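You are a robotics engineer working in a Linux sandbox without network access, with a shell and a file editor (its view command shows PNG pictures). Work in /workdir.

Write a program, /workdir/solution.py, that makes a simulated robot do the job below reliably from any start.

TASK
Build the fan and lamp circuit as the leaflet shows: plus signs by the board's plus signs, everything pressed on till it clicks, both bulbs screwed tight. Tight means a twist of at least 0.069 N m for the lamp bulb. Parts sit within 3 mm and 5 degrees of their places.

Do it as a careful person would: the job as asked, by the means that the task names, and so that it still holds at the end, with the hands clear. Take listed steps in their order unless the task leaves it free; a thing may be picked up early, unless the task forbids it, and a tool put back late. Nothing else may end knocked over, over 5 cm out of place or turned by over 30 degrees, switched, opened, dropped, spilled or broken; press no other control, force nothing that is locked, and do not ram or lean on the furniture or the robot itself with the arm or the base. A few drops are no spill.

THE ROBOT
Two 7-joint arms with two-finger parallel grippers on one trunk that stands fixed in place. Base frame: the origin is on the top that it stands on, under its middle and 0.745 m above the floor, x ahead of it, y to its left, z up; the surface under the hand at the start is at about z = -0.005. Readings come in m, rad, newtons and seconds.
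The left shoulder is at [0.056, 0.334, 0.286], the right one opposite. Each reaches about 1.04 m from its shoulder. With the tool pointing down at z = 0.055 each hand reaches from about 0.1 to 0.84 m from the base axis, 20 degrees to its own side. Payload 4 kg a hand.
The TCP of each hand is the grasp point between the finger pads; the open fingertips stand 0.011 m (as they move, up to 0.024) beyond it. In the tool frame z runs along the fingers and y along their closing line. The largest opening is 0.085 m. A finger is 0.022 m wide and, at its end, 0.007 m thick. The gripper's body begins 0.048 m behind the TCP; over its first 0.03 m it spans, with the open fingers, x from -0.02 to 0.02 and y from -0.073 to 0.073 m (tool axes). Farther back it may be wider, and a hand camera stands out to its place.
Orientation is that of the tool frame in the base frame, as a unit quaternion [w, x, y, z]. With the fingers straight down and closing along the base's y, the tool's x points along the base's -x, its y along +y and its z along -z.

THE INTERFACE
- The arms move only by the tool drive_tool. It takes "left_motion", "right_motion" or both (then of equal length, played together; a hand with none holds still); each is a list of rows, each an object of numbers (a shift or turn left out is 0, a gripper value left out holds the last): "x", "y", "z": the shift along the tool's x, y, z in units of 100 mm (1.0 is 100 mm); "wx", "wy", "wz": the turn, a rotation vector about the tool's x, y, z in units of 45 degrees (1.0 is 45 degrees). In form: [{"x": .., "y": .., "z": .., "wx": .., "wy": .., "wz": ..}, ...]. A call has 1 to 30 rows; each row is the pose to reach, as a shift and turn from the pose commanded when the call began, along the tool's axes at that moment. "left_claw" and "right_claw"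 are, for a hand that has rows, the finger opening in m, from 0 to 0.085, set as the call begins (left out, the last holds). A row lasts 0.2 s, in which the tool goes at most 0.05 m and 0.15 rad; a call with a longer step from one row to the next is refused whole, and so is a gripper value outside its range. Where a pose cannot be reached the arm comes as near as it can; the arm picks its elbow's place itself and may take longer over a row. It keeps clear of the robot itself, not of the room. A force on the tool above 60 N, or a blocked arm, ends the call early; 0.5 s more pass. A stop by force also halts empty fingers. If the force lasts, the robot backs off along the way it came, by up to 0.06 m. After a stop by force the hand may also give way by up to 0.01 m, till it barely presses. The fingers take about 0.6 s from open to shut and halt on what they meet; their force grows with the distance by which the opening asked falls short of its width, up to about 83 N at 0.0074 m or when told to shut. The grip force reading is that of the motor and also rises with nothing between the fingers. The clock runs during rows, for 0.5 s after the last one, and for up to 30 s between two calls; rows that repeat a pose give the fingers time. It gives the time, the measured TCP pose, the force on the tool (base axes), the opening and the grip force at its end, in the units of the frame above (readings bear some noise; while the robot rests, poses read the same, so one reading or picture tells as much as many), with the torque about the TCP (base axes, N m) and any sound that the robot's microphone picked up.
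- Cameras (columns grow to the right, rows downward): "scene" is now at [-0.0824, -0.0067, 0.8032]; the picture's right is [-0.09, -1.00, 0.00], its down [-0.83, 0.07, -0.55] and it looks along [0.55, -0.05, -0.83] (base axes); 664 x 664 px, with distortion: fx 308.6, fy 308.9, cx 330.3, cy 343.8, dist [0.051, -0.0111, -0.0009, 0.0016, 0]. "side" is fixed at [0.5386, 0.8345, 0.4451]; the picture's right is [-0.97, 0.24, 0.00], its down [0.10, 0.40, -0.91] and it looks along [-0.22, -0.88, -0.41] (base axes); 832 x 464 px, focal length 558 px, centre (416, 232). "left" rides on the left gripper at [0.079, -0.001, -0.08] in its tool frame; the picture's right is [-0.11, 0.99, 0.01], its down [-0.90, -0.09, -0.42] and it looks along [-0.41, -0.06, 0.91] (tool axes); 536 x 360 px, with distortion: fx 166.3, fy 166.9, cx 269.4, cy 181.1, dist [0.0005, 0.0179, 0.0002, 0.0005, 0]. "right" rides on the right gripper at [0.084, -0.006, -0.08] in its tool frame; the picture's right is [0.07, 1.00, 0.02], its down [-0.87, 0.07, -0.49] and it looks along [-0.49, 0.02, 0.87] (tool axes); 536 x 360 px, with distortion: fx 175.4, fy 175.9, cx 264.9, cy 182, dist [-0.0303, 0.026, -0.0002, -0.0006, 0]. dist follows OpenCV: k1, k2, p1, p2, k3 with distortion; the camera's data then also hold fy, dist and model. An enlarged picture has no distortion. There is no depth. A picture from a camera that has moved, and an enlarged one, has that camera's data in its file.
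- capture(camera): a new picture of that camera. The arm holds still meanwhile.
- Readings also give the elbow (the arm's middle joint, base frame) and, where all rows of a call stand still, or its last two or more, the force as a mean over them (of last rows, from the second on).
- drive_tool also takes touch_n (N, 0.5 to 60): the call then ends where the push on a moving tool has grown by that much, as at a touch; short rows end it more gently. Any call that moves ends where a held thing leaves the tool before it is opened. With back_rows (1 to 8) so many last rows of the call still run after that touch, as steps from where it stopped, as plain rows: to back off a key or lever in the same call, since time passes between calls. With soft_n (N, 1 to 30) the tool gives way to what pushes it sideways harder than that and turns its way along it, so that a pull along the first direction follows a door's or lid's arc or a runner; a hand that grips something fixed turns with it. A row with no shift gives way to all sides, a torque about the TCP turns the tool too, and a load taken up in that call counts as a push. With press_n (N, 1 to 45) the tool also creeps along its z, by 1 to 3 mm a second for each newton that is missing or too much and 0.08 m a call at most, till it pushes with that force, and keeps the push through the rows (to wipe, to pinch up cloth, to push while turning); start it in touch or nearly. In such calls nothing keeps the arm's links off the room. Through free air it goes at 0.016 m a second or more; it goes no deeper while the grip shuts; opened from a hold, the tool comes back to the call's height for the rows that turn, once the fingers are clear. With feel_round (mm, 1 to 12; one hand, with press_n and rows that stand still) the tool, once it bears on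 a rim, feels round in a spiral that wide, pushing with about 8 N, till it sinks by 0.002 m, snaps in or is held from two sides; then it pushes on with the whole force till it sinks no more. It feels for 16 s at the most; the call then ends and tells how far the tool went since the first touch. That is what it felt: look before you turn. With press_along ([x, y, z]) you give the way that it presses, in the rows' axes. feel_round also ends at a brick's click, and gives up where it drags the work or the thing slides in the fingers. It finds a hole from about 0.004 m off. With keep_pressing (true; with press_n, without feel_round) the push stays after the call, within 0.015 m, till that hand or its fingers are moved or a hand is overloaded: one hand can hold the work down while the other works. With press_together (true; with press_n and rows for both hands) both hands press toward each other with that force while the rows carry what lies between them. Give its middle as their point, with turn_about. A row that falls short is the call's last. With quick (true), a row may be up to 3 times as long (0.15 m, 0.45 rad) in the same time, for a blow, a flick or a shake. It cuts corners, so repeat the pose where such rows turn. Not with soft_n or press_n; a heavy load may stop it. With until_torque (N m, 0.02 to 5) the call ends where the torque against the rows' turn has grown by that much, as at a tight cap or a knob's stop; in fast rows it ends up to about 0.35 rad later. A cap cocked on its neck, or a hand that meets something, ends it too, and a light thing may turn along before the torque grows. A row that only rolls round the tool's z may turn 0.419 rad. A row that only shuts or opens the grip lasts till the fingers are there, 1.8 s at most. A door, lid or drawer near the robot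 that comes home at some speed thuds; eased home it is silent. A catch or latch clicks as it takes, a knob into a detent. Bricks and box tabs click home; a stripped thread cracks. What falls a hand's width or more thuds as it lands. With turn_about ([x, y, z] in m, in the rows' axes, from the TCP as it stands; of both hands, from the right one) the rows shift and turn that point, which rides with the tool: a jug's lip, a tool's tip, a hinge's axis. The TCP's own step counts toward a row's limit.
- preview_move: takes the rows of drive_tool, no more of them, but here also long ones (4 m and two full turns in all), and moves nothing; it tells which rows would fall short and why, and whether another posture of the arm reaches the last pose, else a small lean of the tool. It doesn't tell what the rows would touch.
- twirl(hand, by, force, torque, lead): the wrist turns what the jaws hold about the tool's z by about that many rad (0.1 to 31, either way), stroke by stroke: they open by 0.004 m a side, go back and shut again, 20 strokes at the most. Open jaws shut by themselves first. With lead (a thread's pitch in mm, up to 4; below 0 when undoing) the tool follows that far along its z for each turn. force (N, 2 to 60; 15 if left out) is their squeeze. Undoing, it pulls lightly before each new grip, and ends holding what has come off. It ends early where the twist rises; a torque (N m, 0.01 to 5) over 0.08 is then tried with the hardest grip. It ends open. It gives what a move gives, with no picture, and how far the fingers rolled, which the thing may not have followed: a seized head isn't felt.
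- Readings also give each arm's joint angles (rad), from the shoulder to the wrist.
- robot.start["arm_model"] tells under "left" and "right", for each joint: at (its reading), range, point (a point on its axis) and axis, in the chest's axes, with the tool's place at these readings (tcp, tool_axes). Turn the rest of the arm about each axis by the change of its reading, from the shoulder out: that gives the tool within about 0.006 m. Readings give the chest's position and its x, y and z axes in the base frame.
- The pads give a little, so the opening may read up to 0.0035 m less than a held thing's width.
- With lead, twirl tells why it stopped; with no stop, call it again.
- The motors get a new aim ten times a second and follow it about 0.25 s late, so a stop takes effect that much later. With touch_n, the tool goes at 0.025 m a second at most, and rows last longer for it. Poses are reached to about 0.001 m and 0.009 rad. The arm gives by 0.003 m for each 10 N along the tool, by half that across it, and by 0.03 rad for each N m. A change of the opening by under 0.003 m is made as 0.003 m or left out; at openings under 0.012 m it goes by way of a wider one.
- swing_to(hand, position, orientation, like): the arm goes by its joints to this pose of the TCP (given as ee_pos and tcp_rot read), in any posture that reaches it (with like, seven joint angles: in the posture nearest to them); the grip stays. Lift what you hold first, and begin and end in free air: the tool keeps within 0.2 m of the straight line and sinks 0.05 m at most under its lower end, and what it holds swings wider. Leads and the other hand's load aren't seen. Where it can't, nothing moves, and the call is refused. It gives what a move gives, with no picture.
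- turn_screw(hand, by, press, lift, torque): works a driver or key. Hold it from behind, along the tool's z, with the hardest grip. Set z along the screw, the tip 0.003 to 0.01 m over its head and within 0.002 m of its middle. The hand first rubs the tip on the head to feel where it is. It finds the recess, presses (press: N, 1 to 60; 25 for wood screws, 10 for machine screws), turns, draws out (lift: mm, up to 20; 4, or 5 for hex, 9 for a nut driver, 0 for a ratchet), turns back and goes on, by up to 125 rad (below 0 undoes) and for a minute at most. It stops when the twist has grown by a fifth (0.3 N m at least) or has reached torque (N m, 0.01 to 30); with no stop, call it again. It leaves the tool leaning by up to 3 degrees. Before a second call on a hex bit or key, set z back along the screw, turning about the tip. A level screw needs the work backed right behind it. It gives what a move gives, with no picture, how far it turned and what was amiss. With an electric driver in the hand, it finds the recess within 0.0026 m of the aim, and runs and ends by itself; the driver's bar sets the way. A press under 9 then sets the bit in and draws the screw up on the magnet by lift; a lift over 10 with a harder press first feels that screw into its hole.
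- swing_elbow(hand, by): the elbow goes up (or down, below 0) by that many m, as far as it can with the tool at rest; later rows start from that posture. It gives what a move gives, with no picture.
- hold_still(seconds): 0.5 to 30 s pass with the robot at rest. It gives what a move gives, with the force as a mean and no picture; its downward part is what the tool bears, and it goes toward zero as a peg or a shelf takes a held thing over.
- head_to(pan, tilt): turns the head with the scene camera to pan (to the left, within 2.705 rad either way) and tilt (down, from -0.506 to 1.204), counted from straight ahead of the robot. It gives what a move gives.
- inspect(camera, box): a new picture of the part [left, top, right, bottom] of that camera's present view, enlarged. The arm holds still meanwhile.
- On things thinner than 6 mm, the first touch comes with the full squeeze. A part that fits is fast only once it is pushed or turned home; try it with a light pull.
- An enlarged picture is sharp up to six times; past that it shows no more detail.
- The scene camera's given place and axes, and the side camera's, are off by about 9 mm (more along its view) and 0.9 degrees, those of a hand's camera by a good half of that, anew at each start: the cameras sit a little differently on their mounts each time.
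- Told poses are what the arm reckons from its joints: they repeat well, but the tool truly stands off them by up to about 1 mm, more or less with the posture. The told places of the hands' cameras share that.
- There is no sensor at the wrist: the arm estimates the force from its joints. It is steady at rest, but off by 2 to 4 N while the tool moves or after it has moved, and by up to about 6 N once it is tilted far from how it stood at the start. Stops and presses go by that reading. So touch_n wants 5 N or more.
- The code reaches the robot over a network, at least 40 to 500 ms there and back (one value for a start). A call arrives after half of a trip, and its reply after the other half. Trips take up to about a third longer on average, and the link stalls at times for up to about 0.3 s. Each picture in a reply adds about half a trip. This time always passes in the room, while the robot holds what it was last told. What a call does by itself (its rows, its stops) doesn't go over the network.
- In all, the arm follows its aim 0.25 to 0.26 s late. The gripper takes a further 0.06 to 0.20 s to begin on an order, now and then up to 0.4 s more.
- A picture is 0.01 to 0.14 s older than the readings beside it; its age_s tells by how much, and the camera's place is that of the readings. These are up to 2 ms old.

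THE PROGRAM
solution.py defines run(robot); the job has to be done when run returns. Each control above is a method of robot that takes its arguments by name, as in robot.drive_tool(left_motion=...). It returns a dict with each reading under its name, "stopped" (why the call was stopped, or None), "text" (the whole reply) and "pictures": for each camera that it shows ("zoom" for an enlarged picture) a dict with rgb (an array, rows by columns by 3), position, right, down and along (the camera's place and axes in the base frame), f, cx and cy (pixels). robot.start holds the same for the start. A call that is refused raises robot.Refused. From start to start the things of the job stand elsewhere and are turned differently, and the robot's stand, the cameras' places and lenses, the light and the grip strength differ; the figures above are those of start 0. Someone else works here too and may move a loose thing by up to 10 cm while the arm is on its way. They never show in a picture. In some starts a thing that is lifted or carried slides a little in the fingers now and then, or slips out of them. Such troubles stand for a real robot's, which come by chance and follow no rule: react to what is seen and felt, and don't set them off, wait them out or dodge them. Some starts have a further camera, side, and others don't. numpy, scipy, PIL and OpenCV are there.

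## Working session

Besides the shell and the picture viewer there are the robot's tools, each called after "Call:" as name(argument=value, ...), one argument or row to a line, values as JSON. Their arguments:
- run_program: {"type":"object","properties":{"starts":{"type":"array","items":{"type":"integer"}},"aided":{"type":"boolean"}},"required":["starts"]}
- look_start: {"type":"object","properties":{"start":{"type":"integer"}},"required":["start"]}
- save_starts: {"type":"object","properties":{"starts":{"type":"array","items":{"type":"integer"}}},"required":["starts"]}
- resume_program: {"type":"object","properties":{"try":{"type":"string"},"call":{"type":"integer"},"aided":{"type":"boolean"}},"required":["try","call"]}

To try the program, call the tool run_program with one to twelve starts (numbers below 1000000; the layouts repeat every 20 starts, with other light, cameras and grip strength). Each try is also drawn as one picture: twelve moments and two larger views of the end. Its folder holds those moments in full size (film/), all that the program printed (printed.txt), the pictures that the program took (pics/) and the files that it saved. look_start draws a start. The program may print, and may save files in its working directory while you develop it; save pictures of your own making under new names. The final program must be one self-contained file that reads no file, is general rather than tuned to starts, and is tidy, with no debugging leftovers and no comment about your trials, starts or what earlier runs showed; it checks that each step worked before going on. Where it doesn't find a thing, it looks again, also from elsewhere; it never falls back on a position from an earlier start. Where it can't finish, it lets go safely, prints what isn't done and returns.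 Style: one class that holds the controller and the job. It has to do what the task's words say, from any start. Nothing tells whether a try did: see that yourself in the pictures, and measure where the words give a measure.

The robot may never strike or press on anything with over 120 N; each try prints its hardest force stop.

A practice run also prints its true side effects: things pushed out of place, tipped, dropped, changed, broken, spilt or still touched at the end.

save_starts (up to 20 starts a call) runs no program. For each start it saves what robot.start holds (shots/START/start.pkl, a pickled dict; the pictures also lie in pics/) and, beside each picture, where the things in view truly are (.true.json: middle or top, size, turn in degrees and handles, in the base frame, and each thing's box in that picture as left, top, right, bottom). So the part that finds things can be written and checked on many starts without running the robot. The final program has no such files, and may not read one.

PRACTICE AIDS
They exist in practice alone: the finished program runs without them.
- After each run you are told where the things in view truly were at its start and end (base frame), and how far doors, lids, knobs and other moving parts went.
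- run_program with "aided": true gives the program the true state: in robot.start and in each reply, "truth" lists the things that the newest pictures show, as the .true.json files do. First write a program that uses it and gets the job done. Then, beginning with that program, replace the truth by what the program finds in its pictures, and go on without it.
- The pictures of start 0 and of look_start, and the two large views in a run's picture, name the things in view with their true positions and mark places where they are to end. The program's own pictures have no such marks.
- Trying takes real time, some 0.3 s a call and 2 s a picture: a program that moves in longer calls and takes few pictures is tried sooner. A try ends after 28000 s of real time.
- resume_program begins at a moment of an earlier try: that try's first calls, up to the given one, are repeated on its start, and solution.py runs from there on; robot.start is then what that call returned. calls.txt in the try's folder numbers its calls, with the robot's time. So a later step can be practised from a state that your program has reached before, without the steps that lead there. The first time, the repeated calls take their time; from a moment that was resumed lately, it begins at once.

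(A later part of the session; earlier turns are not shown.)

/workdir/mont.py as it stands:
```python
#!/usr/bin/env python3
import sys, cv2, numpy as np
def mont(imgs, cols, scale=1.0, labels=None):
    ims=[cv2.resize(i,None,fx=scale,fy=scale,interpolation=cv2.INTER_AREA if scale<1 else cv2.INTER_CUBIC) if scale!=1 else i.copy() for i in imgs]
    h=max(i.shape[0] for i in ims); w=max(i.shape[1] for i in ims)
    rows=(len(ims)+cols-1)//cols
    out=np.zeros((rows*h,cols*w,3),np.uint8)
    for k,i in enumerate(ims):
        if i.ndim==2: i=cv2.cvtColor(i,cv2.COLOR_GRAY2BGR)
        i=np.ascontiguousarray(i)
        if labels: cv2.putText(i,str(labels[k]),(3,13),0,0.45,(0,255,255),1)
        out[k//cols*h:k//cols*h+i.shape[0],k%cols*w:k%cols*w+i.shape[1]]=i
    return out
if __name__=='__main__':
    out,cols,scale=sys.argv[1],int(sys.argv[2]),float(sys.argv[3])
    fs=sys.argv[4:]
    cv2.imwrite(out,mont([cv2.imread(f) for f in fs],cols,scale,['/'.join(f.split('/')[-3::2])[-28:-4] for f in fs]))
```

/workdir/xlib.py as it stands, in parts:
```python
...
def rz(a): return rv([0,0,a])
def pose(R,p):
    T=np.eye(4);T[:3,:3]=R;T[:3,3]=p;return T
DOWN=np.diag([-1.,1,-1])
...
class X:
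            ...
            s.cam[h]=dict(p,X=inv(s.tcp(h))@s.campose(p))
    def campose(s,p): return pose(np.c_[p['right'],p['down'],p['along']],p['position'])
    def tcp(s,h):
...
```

```bash
cd /workdir; d=$(ls -d runs/* | tail -1); ls $d | tr '\n' ' '; head -3 $d/log.txt | cut -c1-250; grep -v "stop=None" $d/log.txt | cut -c1-400
```

```text
board0.pkl board1.pkl board2.pkl board3.pkl board4.pkl boardz0.pkl boardz1.pkl boardz2.pkl boardz3.pkl boardz4.pkl boardz5.pkl calls.txt film film.png grip0.pkl grip1.pkl grip2.pkl grip3.pkl gripb0.pkl gripb1.pkl gripb2.pkl gripb3.pkl log.txt obl00.pkl obl03.pkl obl04.pkl obl06.pkl obl07.pkl obl08.pkl obl09.pkl obl11.pkl obl12.pkl obl13.pkl obl14.pkl obl15.pkl pics printed.txt solution.py top00.pkl top03.pkl top04.pkl top06.pkl top07.pkl top08.pkl top09.pkl top11.pkl top12.pkl top13.pkl top14.pkl top15.pkl /workdir/runs/005_start0 2 True
swing t=2.7 p=[0.3613, -0.325, 0.2975] F=[-2.0, 0.1, 2.2] T=[-0.11, -0.17, 0.07] w=0.0853 g=0.1 stop=stopped (right hand): the arm was blocked (upper arm on something outside); the commanded pose is now the measured one | the right upper arm leant on
swing t=5.2 p=[0.4099, 0.3201, 0.3301] F=[-1.9, 0.0, 0.3] T=[0.0, -0.24, 0.0] w=0.0853 g=0.0 stop=None | stops so far: 1
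/workdir/runs/005_start0 2 True
swing t=2.7 p=[0.3613, -0.325, 0.2975] F=[-2.0, 0.1, 2.2] T=[-0.11, -0.17, 0.07] w=0.0853 g=0.1 stop=stopped (right hand): the arm was blocked (upper arm on something outside); the commanded pose is now the measured one | the right upper arm leant on something, up to 28 N / stops so far: 1 / stopped (right hand): the arm was blocked (upper arm on something outside); the commanded pose is now the m
swing t=179.8 p=[0.3609, -0.3279, 0.2853] F=[-1.5, -1.0, 3.0] T=[-0.09, -0.16, 0.22] w=0.0853 g=0.0 stop=stopped (right hand): the arm was blocked (upper arm on something outside); the commanded pose is now the measured one | the right upper arm leant on something, up to 54 N / hardest press of base, trunk or arm so far: 49 N / stops so far: 2 / stopped (right hand): the arm was blocked (upper arm
move t=182.1 p=[0.3597, -0.3291, 0.2517] F=[-2.3, -1.2, 1.4] T=[0.02, -0.34, -0.07] w=0.0853 g=0.2 stop=stopped in row 3 (right hand): the arm was blocked (upper arm on something outside); the commanded pose is now the measured one | the right upper arm leant on something, up to 67 N / hardest press of base, trunk or arm so far: 66 N / stops so far: 3 / stopped in row 3 (right hand): the arm was b
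move t=184.1 p=[0.3097, -0.3405, 0.1891] F=[-0.4, -1.2, 1.8] T=[-0.1, 0.05, 0.06] w=0.0853 g=0.1 stop=stopped in row 5 (right hand): the arm was blocked (upper arm on something outside); the commanded pose is now the measured one | the right upper arm leant on something, up to 56 N / hardest press of base, trunk or arm so far: 66 N / stops so far: 4 / stopped in row 5 (right hand): the arm was blo
move t=185.6 p=[0.3046, -0.3398, 0.1904] F=[-1.2, -0.1, 2.3] T=[-0.09, -0.07, 0.11] w=0.0853 g=0.1 stop=stopped in row 2 (right hand): the arm was blocked (upper arm on something outside); the commanded pose is now the measured one | the right upper arm leant on something, up to 37 N / hardest press of base, trunk or arm so far: 66 N / stops so far: 5 / stopped in row 2 (right hand): the arm was b
swing t=195.7 p=[0.4139, -0.3194, 0.231] F=[-1.0, -1.7, 1.5] T=[-0.04, -0.21, 0.03] w=0.0853 g=0.0 stop=stopped (right hand): the arm was blocked (upper arm on something outside); the commanded pose is now the measured one | the right upper arm leant on something, up to 32 N / hardest press of base, trunk or arm so far: 66 N / stops so far: 6 / stopped (right hand): the arm was blocked (upper arm 
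move t=197.1 p=[0.4177, -0.3197, 0.175] F=[-1.7, -0.7, 1.4] T=[-0.13, -0.2, 0.14] w=0.0853 g=0.0 stop=stopped in row 3 (right hand): the arm was blocked (upper arm on something outside); the commanded pose is now the measured one | the right upper arm leant on something, up to 54 N / hardest press of base, trunk or arm so far: 66 N / stops so far: 7 / stopped in row 3 (right hand): the arm was blo
move t=198.7 p=[0.4175, -0.3203, 0.1737] F=[-3.0, -0.8, 1.9] T=[-0.12, -0.22, 0.16] w=0.0853 g=0.0 stop=stopped in row 2 (right hand): the arm was blocked (upper arm on something outside); the commanded pose is now the measured one | the right upper arm leant on something, up to 47 N / hardest press of base, trunk or arm so far: 66 N / stops so far: 8 / stopped in row 2 (right hand): the arm was b
move t=200.2 p=[0.4172, -0.3193, 0.1752] F=[-3.3, -2.1, 2.2] T=[0.04, -0.37, 0.31] w=0.0853 g=0.1 stop=stopped in row 2 (right hand): the arm was blocked (upper arm on something outside); the commanded pose is now the measured one | the right upper arm leant on something, up to 43 N / hardest press of base, trunk or arm so far: 66 N / stops so far: 9 / stopped in row 2 (right hand): the arm was bl
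move t=204.9 p=[0.6493, -0.2803, 0.2122] F=[-12.8, 0.5, 18.4] T=[0.05, -0.09, 0.63] w=0.0833 g=0.1 stop=stopped in row 2 (right hand): the force on the tool passed its limit at 98 N (the readings are from after the stop); the commanded pose is now the measured one | hardest press of base, trunk or arm so far: 66 N / stops so far: 10, the hardest at 98 N / stopped in row 2 (right hand): the force o
swing t=221.4 p=[0.2589, -0.2426, 0.2411] F=[-1.6, -1.3, 0.6] T=[0.01, -0.2, 0.09] w=0.0853 g=0.0 stop=stopped (right hand): the arm was blocked (upper arm on something outside); the commanded pose is now the measured one | the right upper arm leant on something, up to 60 N / hardest press of base, trunk or arm so far: 66 N / stops so far: 11, the hardest at 98 N / stopped (right hand): the arm wa
```

```bash
cd /workdir; python3 - <<'EOF'
import pickle,cv2,glob,numpy as np
from mont import mont
d='runs/005_start0/'
def L(n,g=1.0):
    im=pickle.load(open(d+n+'.pkl','rb'))['rgb'][...,::-1]
    return (255*(im/255.)**g).astype(np.uint8)
ids=[0,3,4,6,7,8,9,11,12,13,14,15]
cv2.imwrite('tmp/a.png',mont([L(f'{k}{i:02d}',0.7)[:,68:468] for i in ids for k in('top','obl')],6,0.8))
cv2.imwrite('tmp/b.png',mont([L(f'{k}{i}',0.55)[:,166:666] for k in('grip','gripb') for i in range(4)],4,1))
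EOF
```

```text
(no output)
```

View /workdir/tmp/a.png

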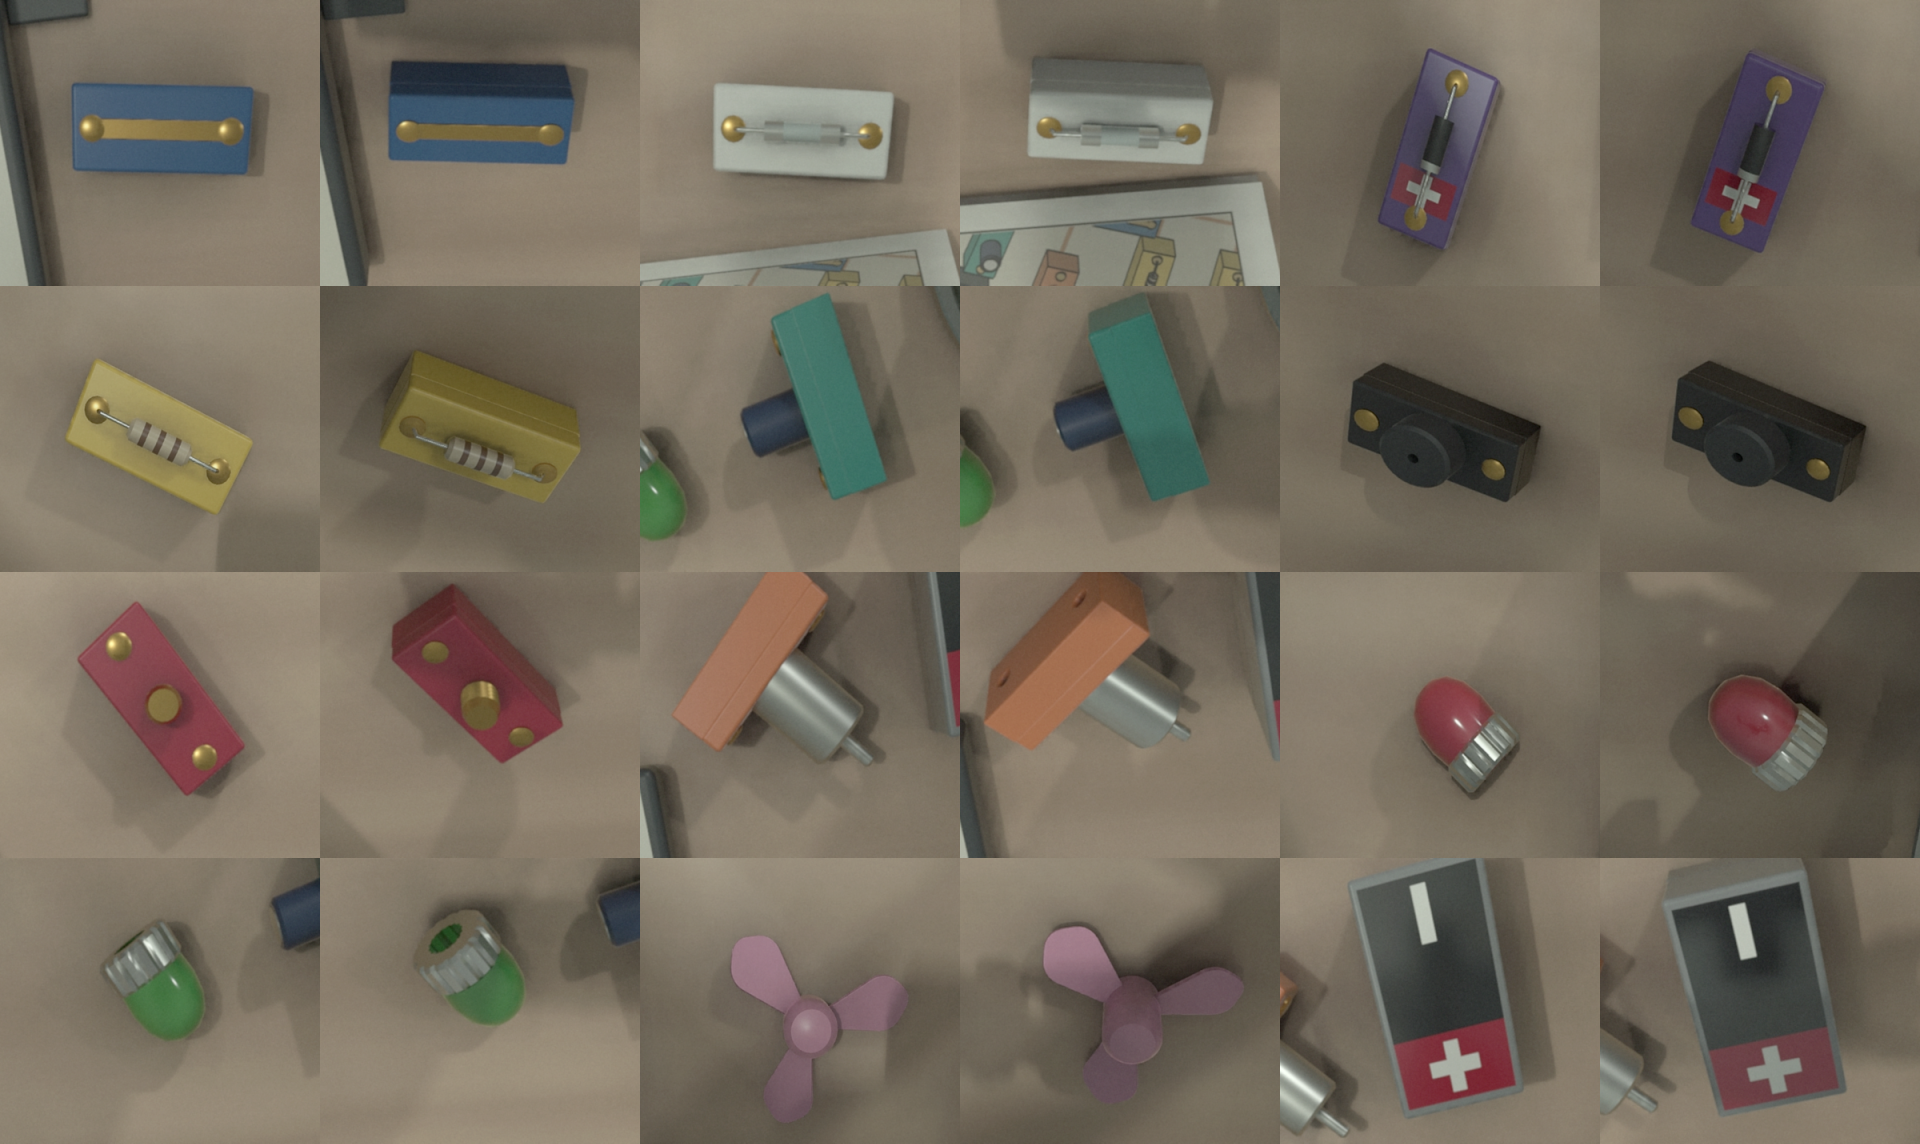

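View /workdir/tmp/b.png

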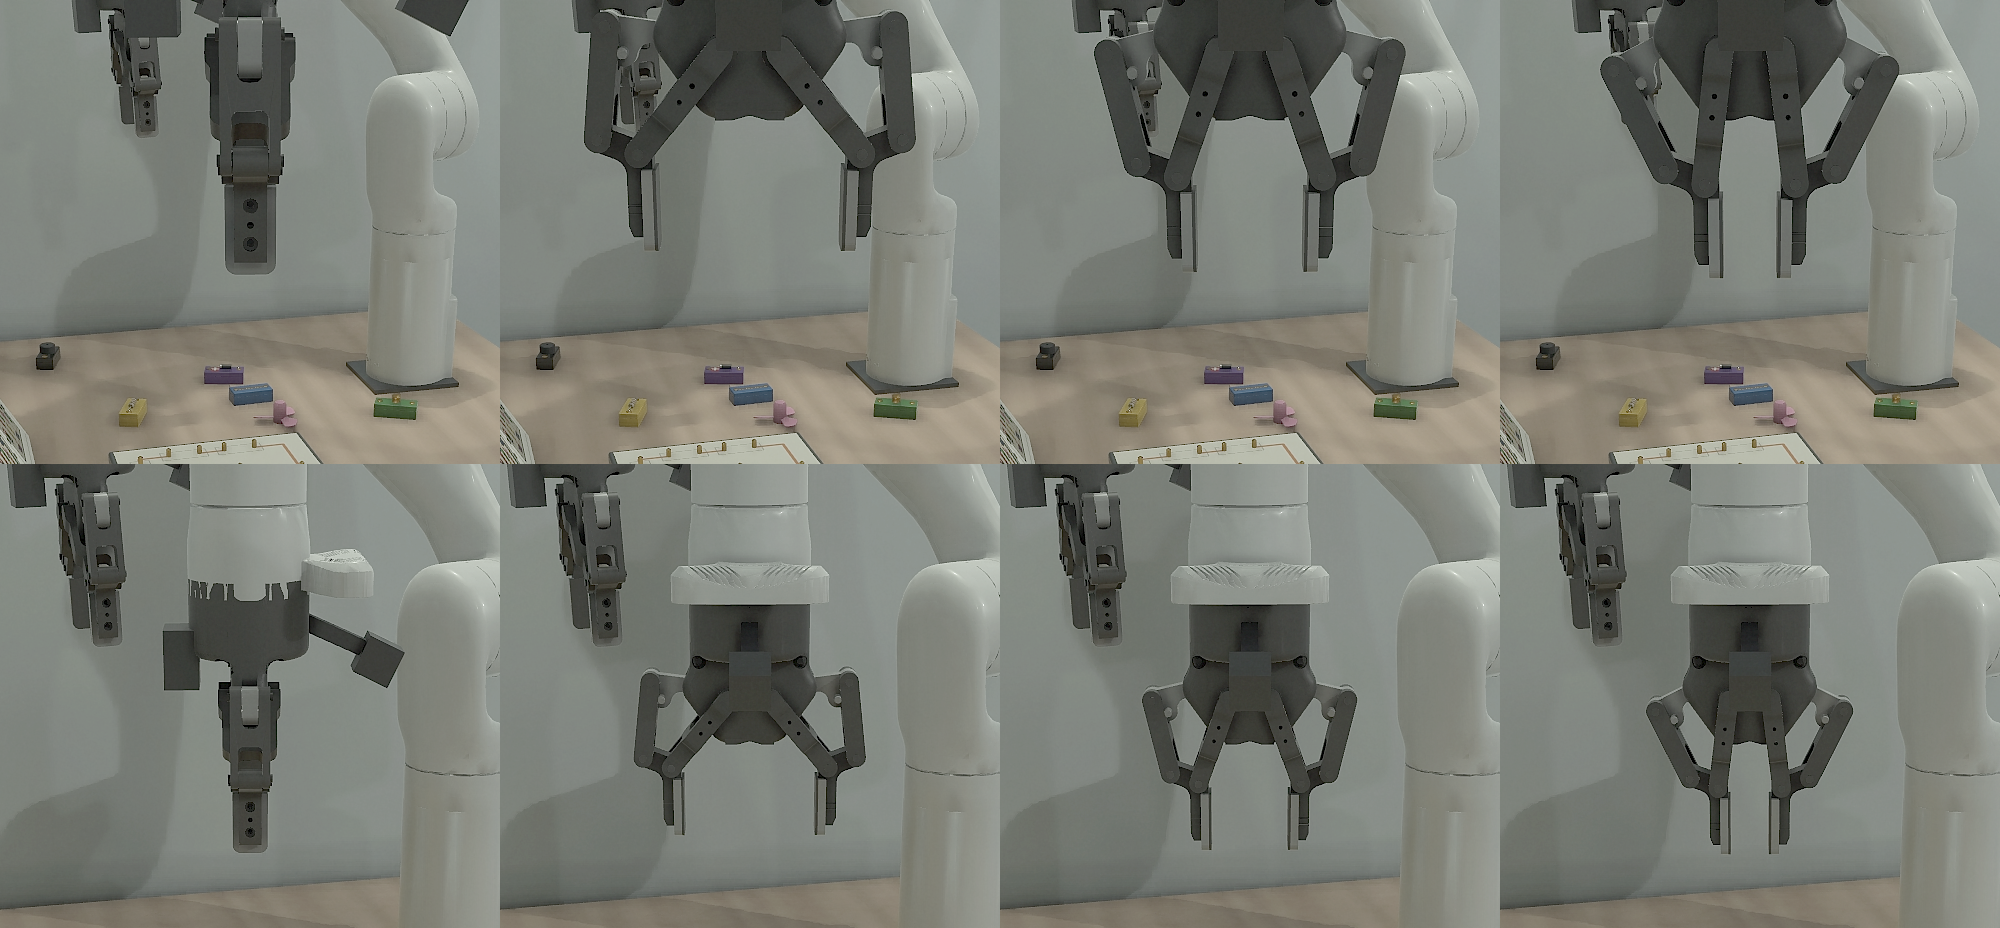

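```bash
cd /workdir; cat > dv.py <<'EOF'
import pickle,cv2,glob,numpy as np
from mont import mont
from xlib import rv,rz,pose,inv,DOWN
np.set_printoptions(precision=4,suppress=True,linewidth=200)
def load(f): return pickle.load(open(f,'rb'))
def campose(p): return pose(np.c_[p['right'],p['down'],p['along']],p['position'])
def proj(p,P,C=None):
    C=campose(p) if C is None else C
    v=(P-C[:3,3])@C[:3,:3]
    x=v[...,0]/v[...,2];y=v[...,1]/v[...,2]
    if 'dist' in p:
        k1,k2,p1,p2,_=p['dist'];r=x*x+y*y;g=1+k1*r+k2*r*r
        x,y=x*g+2*p1*x*y+p2*(r+2*x*x),y*g+p1*(r+2*y*y)+2*p2*x*y
    return np.where(v[...,2:]>0,np.stack([x*p['f']+p['cx'],y*p.get('fy',p['f'])+p['cy']],-1),-1e4)
def gam(im,g=0.7): return (255*(im/255.)**g).astype(np.uint8)
def rect(p,O,U,V,ur,vr,res,C=None,grid=None,g=0.7):
    u=np.arange(ur[0],ur[1],res);v=np.arange(vr[0],vr[1],res)
    P=np.asarray(O)+u[None,:,None]*np.asarray(U)+v[:,None,None]*np.asarray(V)
    m=proj(p,P,C).astype(np.float32)
    im=gam(cv2.remap(p['rgb'][...,::-1].copy(),m[...,0],m[...,1],cv2.INTER_CUBIC),g)
    if grid:
        o=im.copy()
        for k in range(int(np.ceil(ur[0]/grid)),int(ur[1]/grid)+1):
            x=int(round((k*grid-ur[0])/res));cv2.line(o,(x,0),(x,im.shape[0]),(0,255,255),1)
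            if k%2==0:cv2.putText(im,f'{k*grid*1000:.0f}',(x+1,im.shape[0]-4),0,0.35,(0,255,255))
        for k in range(int(np.ceil(vr[0]/grid)),int(vr[1]/grid)+1):
            x=int(round((k*grid-vr[0])/res));cv2.line(o,(0,x),(im.shape[1],x),(0,255,255),1)
            if k%2==0:cv2.putText(im,f'{k*grid*1000:.0f}',(1,x-2),0,0.35,(0,255,255))
        im=cv2.addWeighted(im,.8,o,.2,0)
    return im
EOF
python3 - <<'EOF'
from dv import *
d='runs/005_start0/'
ims=[]
for n,ax in (('gripb0',0),('gripb1',1),('gripb3',1)):
    p=load(d+n+'.pkl');T=p['tcps']['left']
    ims.append(rect(p,T[:3,3],T[:3,ax],T[:3,2],(-.11,.11),(-.22,.05),0.0004,grid=0.01,g=.55))
cv2.imwrite('tmp/a.png',mont(ims,3))
cv2.imwrite('tmp/b.png',mont([gam(load(d+n+'.pkl')['rgb'][...,::-1]) for n in ['board0','board1','board4','boardz0','boardz2','boardz4']],3))
EOF
```

```text
(no output)
```

View /workdir/tmp/a.png

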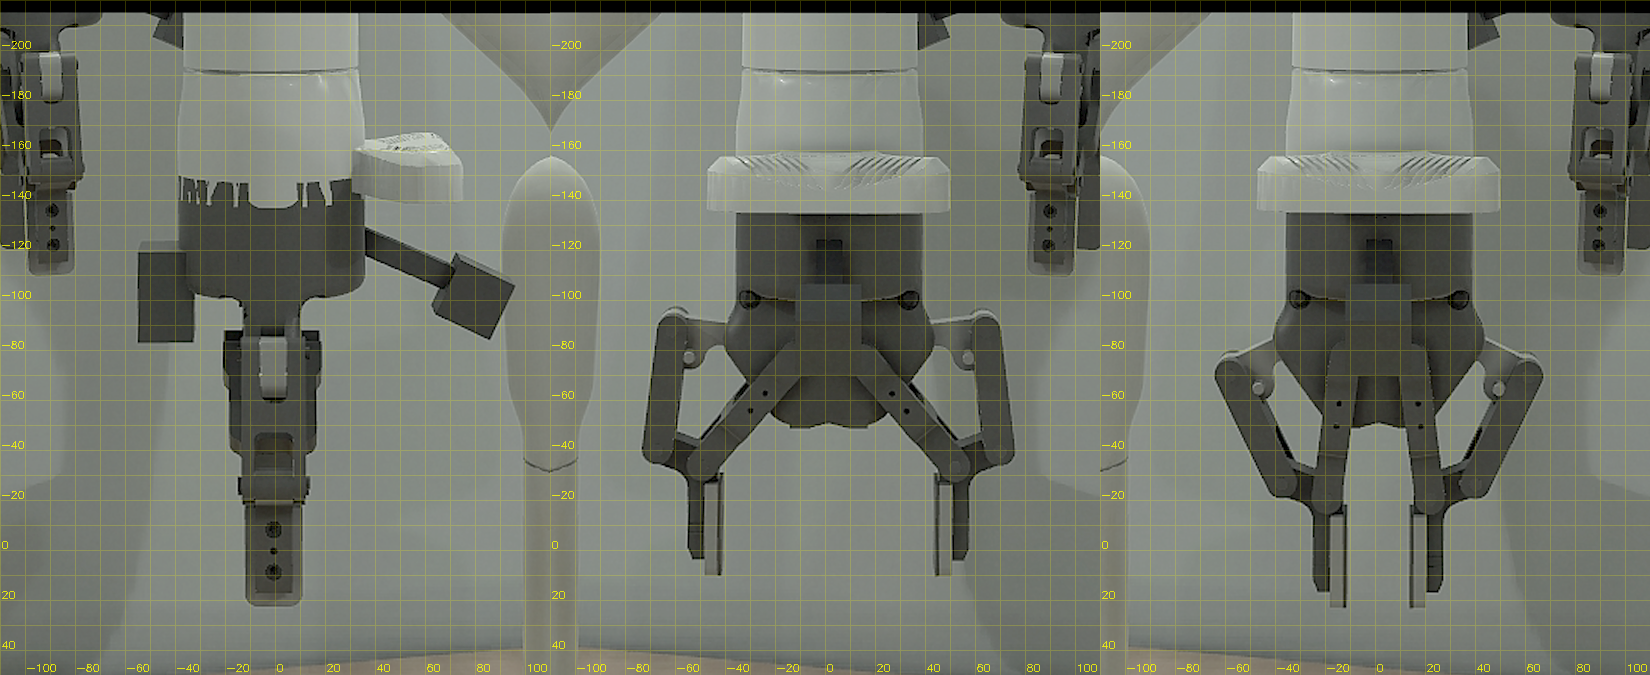

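View /workdir/tmp/b.png

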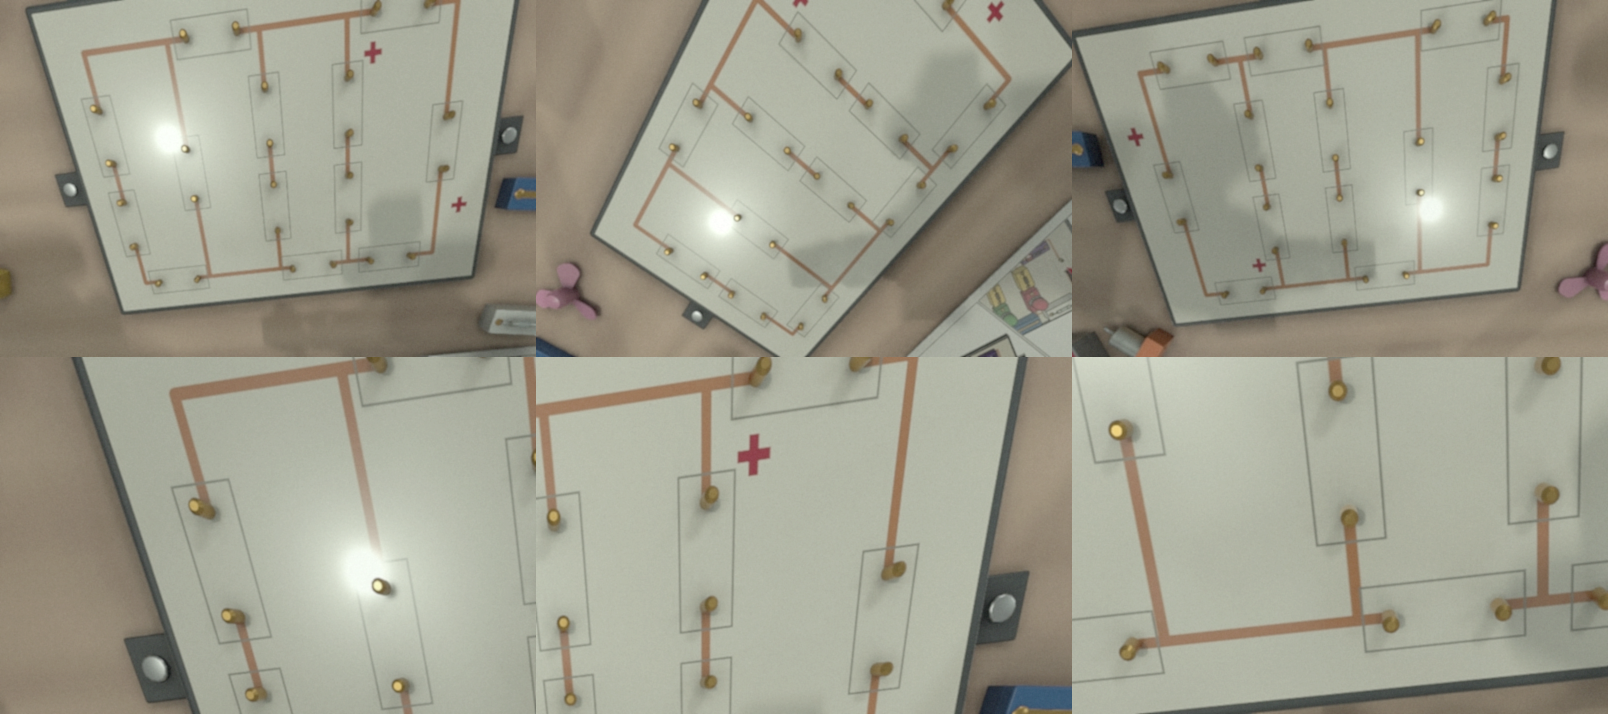

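```bash
cd /workdir
python3 - <<'EOF'
from dv import *
d='runs/005_start0/'
a=np.radians(0.7)
for z in (0.004,):
    ims=[rect(load(d+n+'.pkl'),[0.335,-0.04,z],rz(a)@[0,-1,0],rz(a)@[-1,0,0],(-.17,.17),(-.11,.13),0.0004,grid=0.01) for n in('board0','board4')]
cv2.imwrite('tmp/a.png',mont(ims,2))
EOF
```

```text
(no output)
```

View /workdir/tmp/a.png

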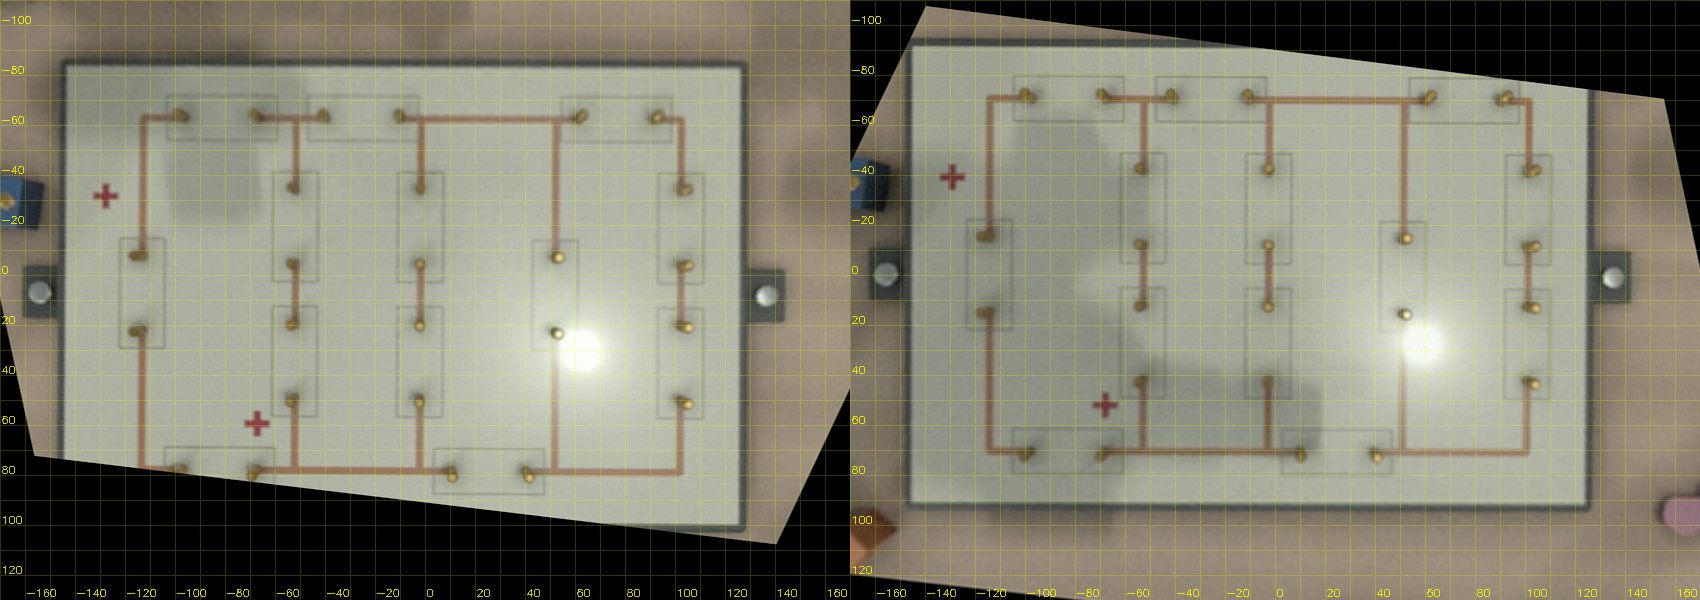

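```bash
cd /workdir; python3 - <<'EOF'
from dv import *
ims=[]
for s in range(20):
    acc=[]
    for ss in (s,s+20):
        st=load(f'shots/{ss}/start.pkl')
        for c in ('left','right','scene','side'):
            im=rect(st['pictures'][c],[0,0,-0.005],[0,-1,0],[-1,0,0],(-.7,1.0),(-.95,.25),0.0036).astype(float)
            # most wood-like pixel wins
            w=(im[...,2]-im[...,0])/(im.sum(2)+30);w[im.min(2)==0]=-1
            w-=np.percentile(w[w>-1],85)
            acc.append((im,cv2.blur(w,(3,3))))
    k=np.argmax([a[1] for a in acc],0)
    im=np.take_along_axis(np.array([a[0] for a in acc]),k[None,...,None],0)[0].astype(np.uint8).copy()
    px=lambda x,y:(int((-y+.7)/.0036),int((-x+.95)/.0036))
    for y in(.33,-.33):cv2.circle(im,px(.06,y),13,(255,255,255),1)
    cv2.circle(im,px(0,0),3,(255,255,255),1)
    import json
    for f in glob.glob(f'shots/{s}/pics/*.true.json'):
        for t in json.load(open(f))['things']:cv2.circle(im,px(*t['centre'][:2]),3,(0,0,255) if t['tilt'] else (0,255,0),-1)
    for h in('left','right'):cv2.drawMarker(im,px(*st[h+'_ee_pos'][:2]),(255,255,0),0,8)
    ims.append(im)
cv2.imwrite('tmp/a.png',mont(ims,4,1,list(range(20))))
EOF
```

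```text
(no output)
```

View /workdir/tmp/a.png

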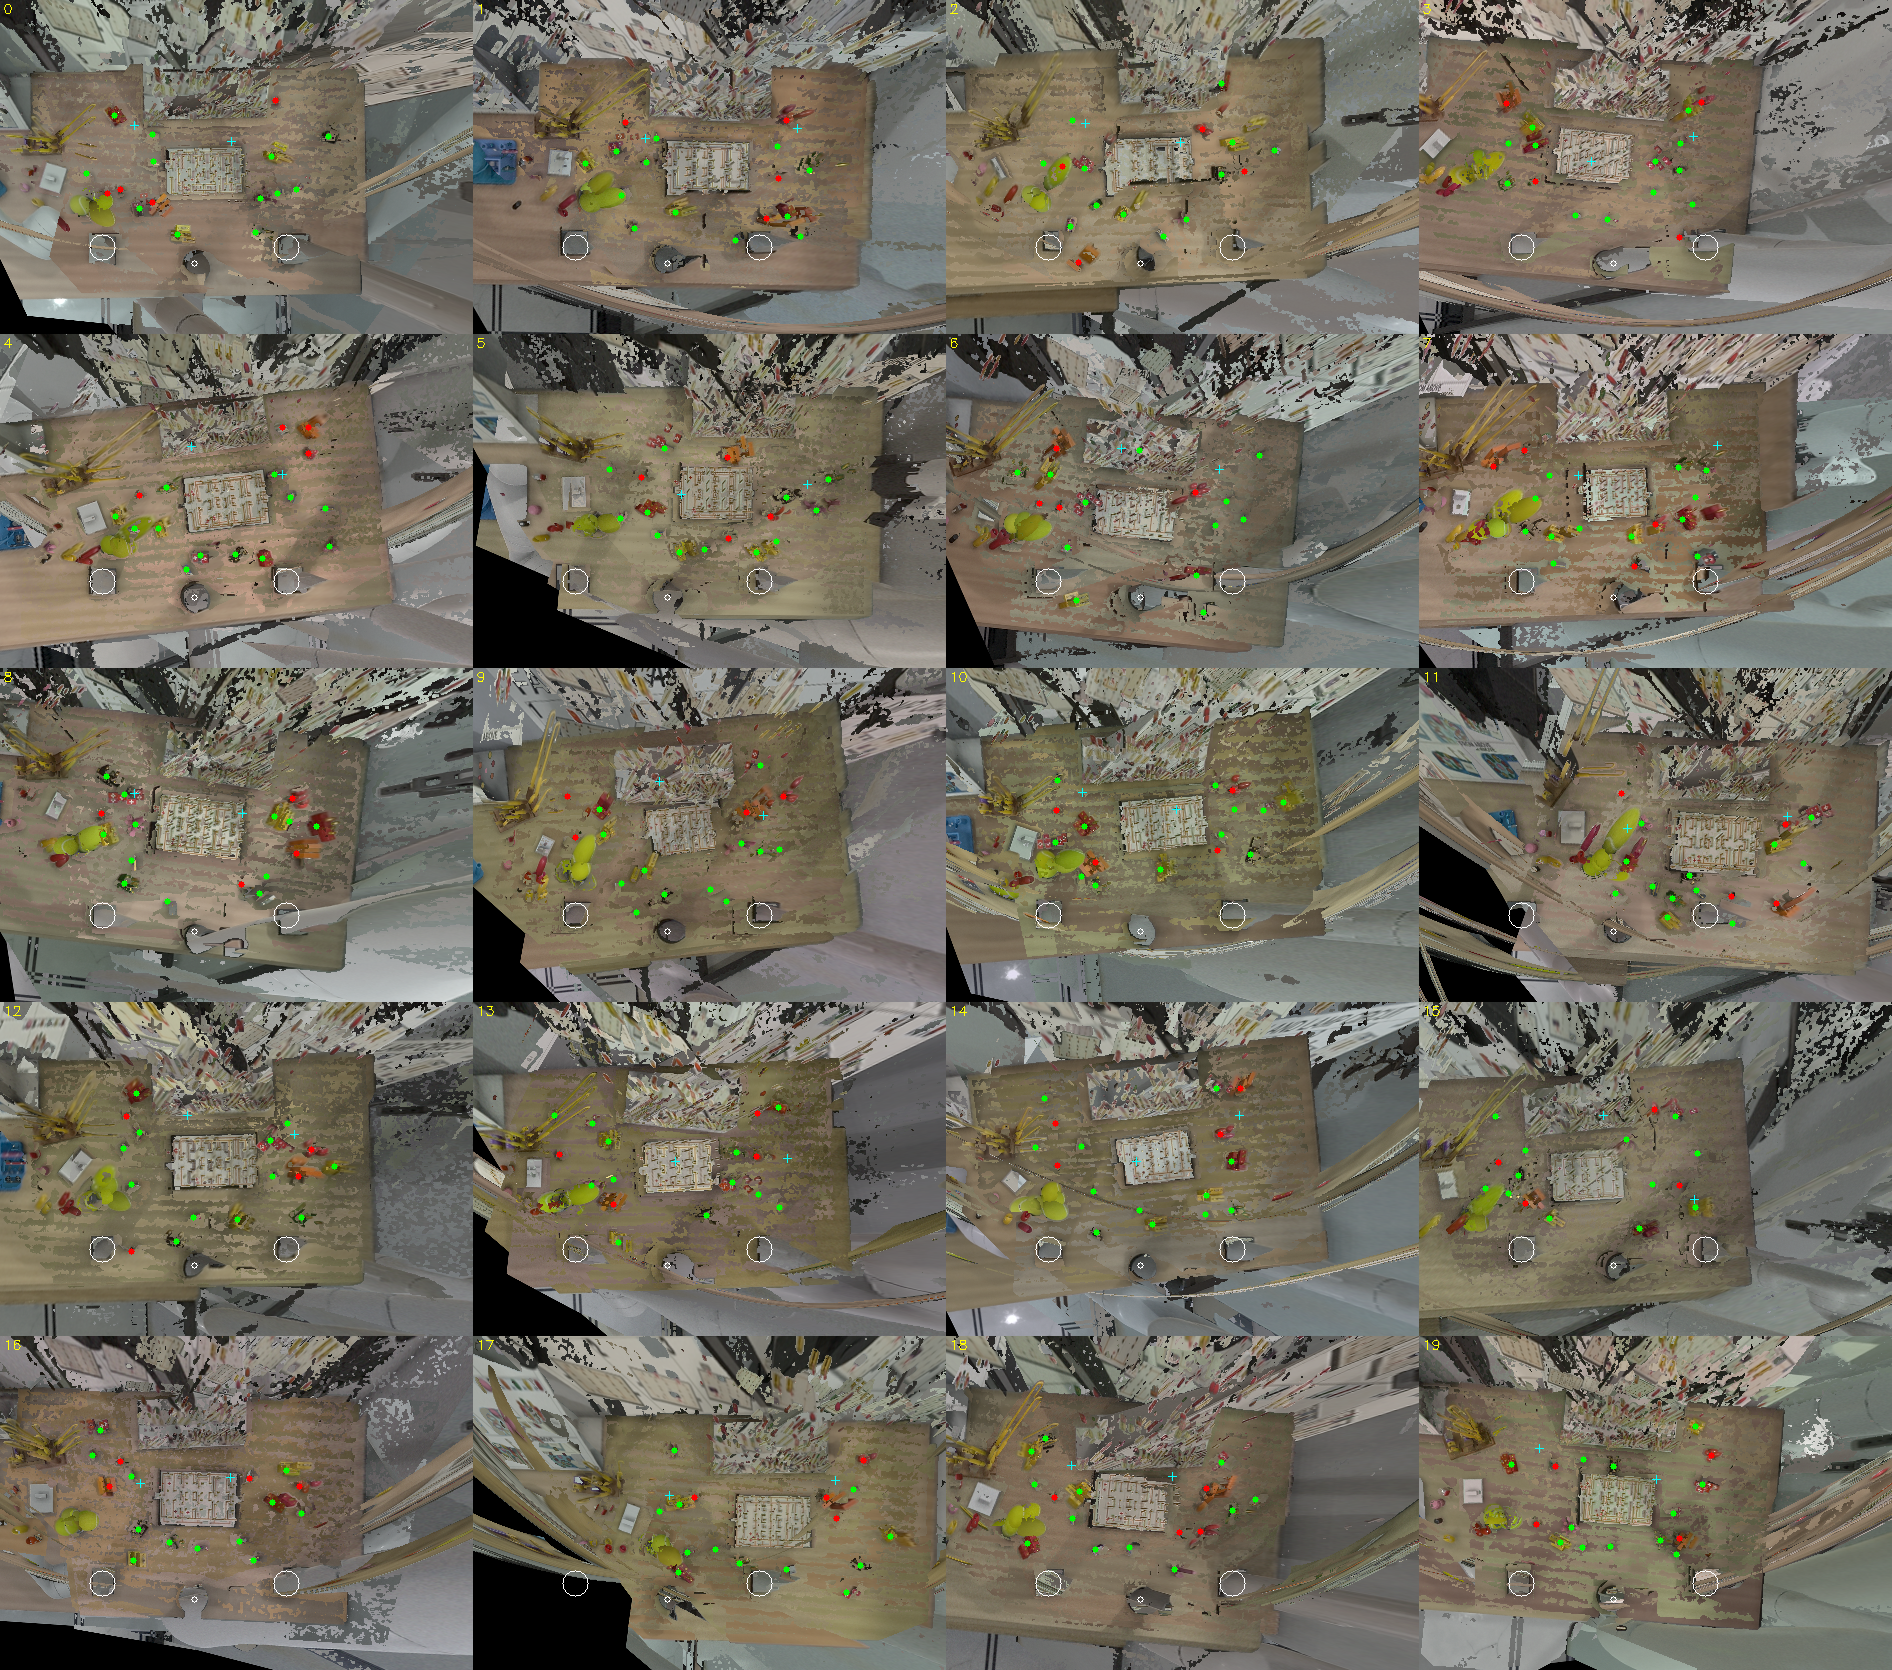

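```bash
cd /workdir
python3 - <<'EOF'
from dv import *
d='runs/005_start0/'
for n in('top04','obl04','top08','obl08'):
    s=load(d+n+'.pkl')['state'];print(s['right_elbow'],s['right_joint angles'],(s['stopped'] or '')[:60])
ims=[]
for s in (5,12,15):
    st=load(f'shots/{s}/start.pkl')
for s in (3,8):
    st=load(f'shots/{s}/start.pkl')
    ims.append(rect(st['pictures']['scene'],[0,0,0],[1,0,0],[0,0,-1],(-.3,.2),(-.95,.05),0.0014,grid=0.05,g=.55))
st=load(f'shots/0/start.pkl')
ims.append(rect(st['pictures']['side'],[0,0,0],[1,0,0],[0,0,-1],(-.3,.2),(-.95,.05),0.0014,grid=0.05,g=.55))
st=load(f'shots/2/start.pkl')
ims.append(rect(st['pictures']['scene'],[0,0,0],[1,0,0],[0,0,-1],(-.15,.1),(-.45,.05),0.0007,grid=0.025,g=.55))
st=load(f'shots/17/start.pkl')
ims.append(rect(st['pictures']['scene'],[0,0,0.11],[0,-1,0],[-1,0,0],(-.125,.125),(-.25,.25),0.0007,grid=0.025,g=.55))
cv2.imwrite('tmp/a.png',mont(ims,5))
EOF
```

```text
[0.15, -0.525, 0.6479] [-1.084, 0.55, -1.639, 1.957, 0.595, 1.326, 2.402] stopped in row 3 (right hand): the arm was blocked (upper ar
[0.1321, -0.538, 0.6449] [-1.18, 0.564, -1.66, 2.225, 0.675, 1.115, 2.313] stopped in row 5 (right hand): the arm was blocked (upper ar
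[0.2218, -0.5382, 0.6141] [-0.869, 0.691, -1.395, 2.005, 0.81, 1.108, 2.34] stopped in row 3 (right hand): the arm was blocked (upper ar
[0.2218, -0.5382, 0.6141] [-0.869, 0.691, -1.393, 2.011, 0.817, 1.105, 2.346] stopped in row 2 (right hand): the arm was blocked (upper ar
```

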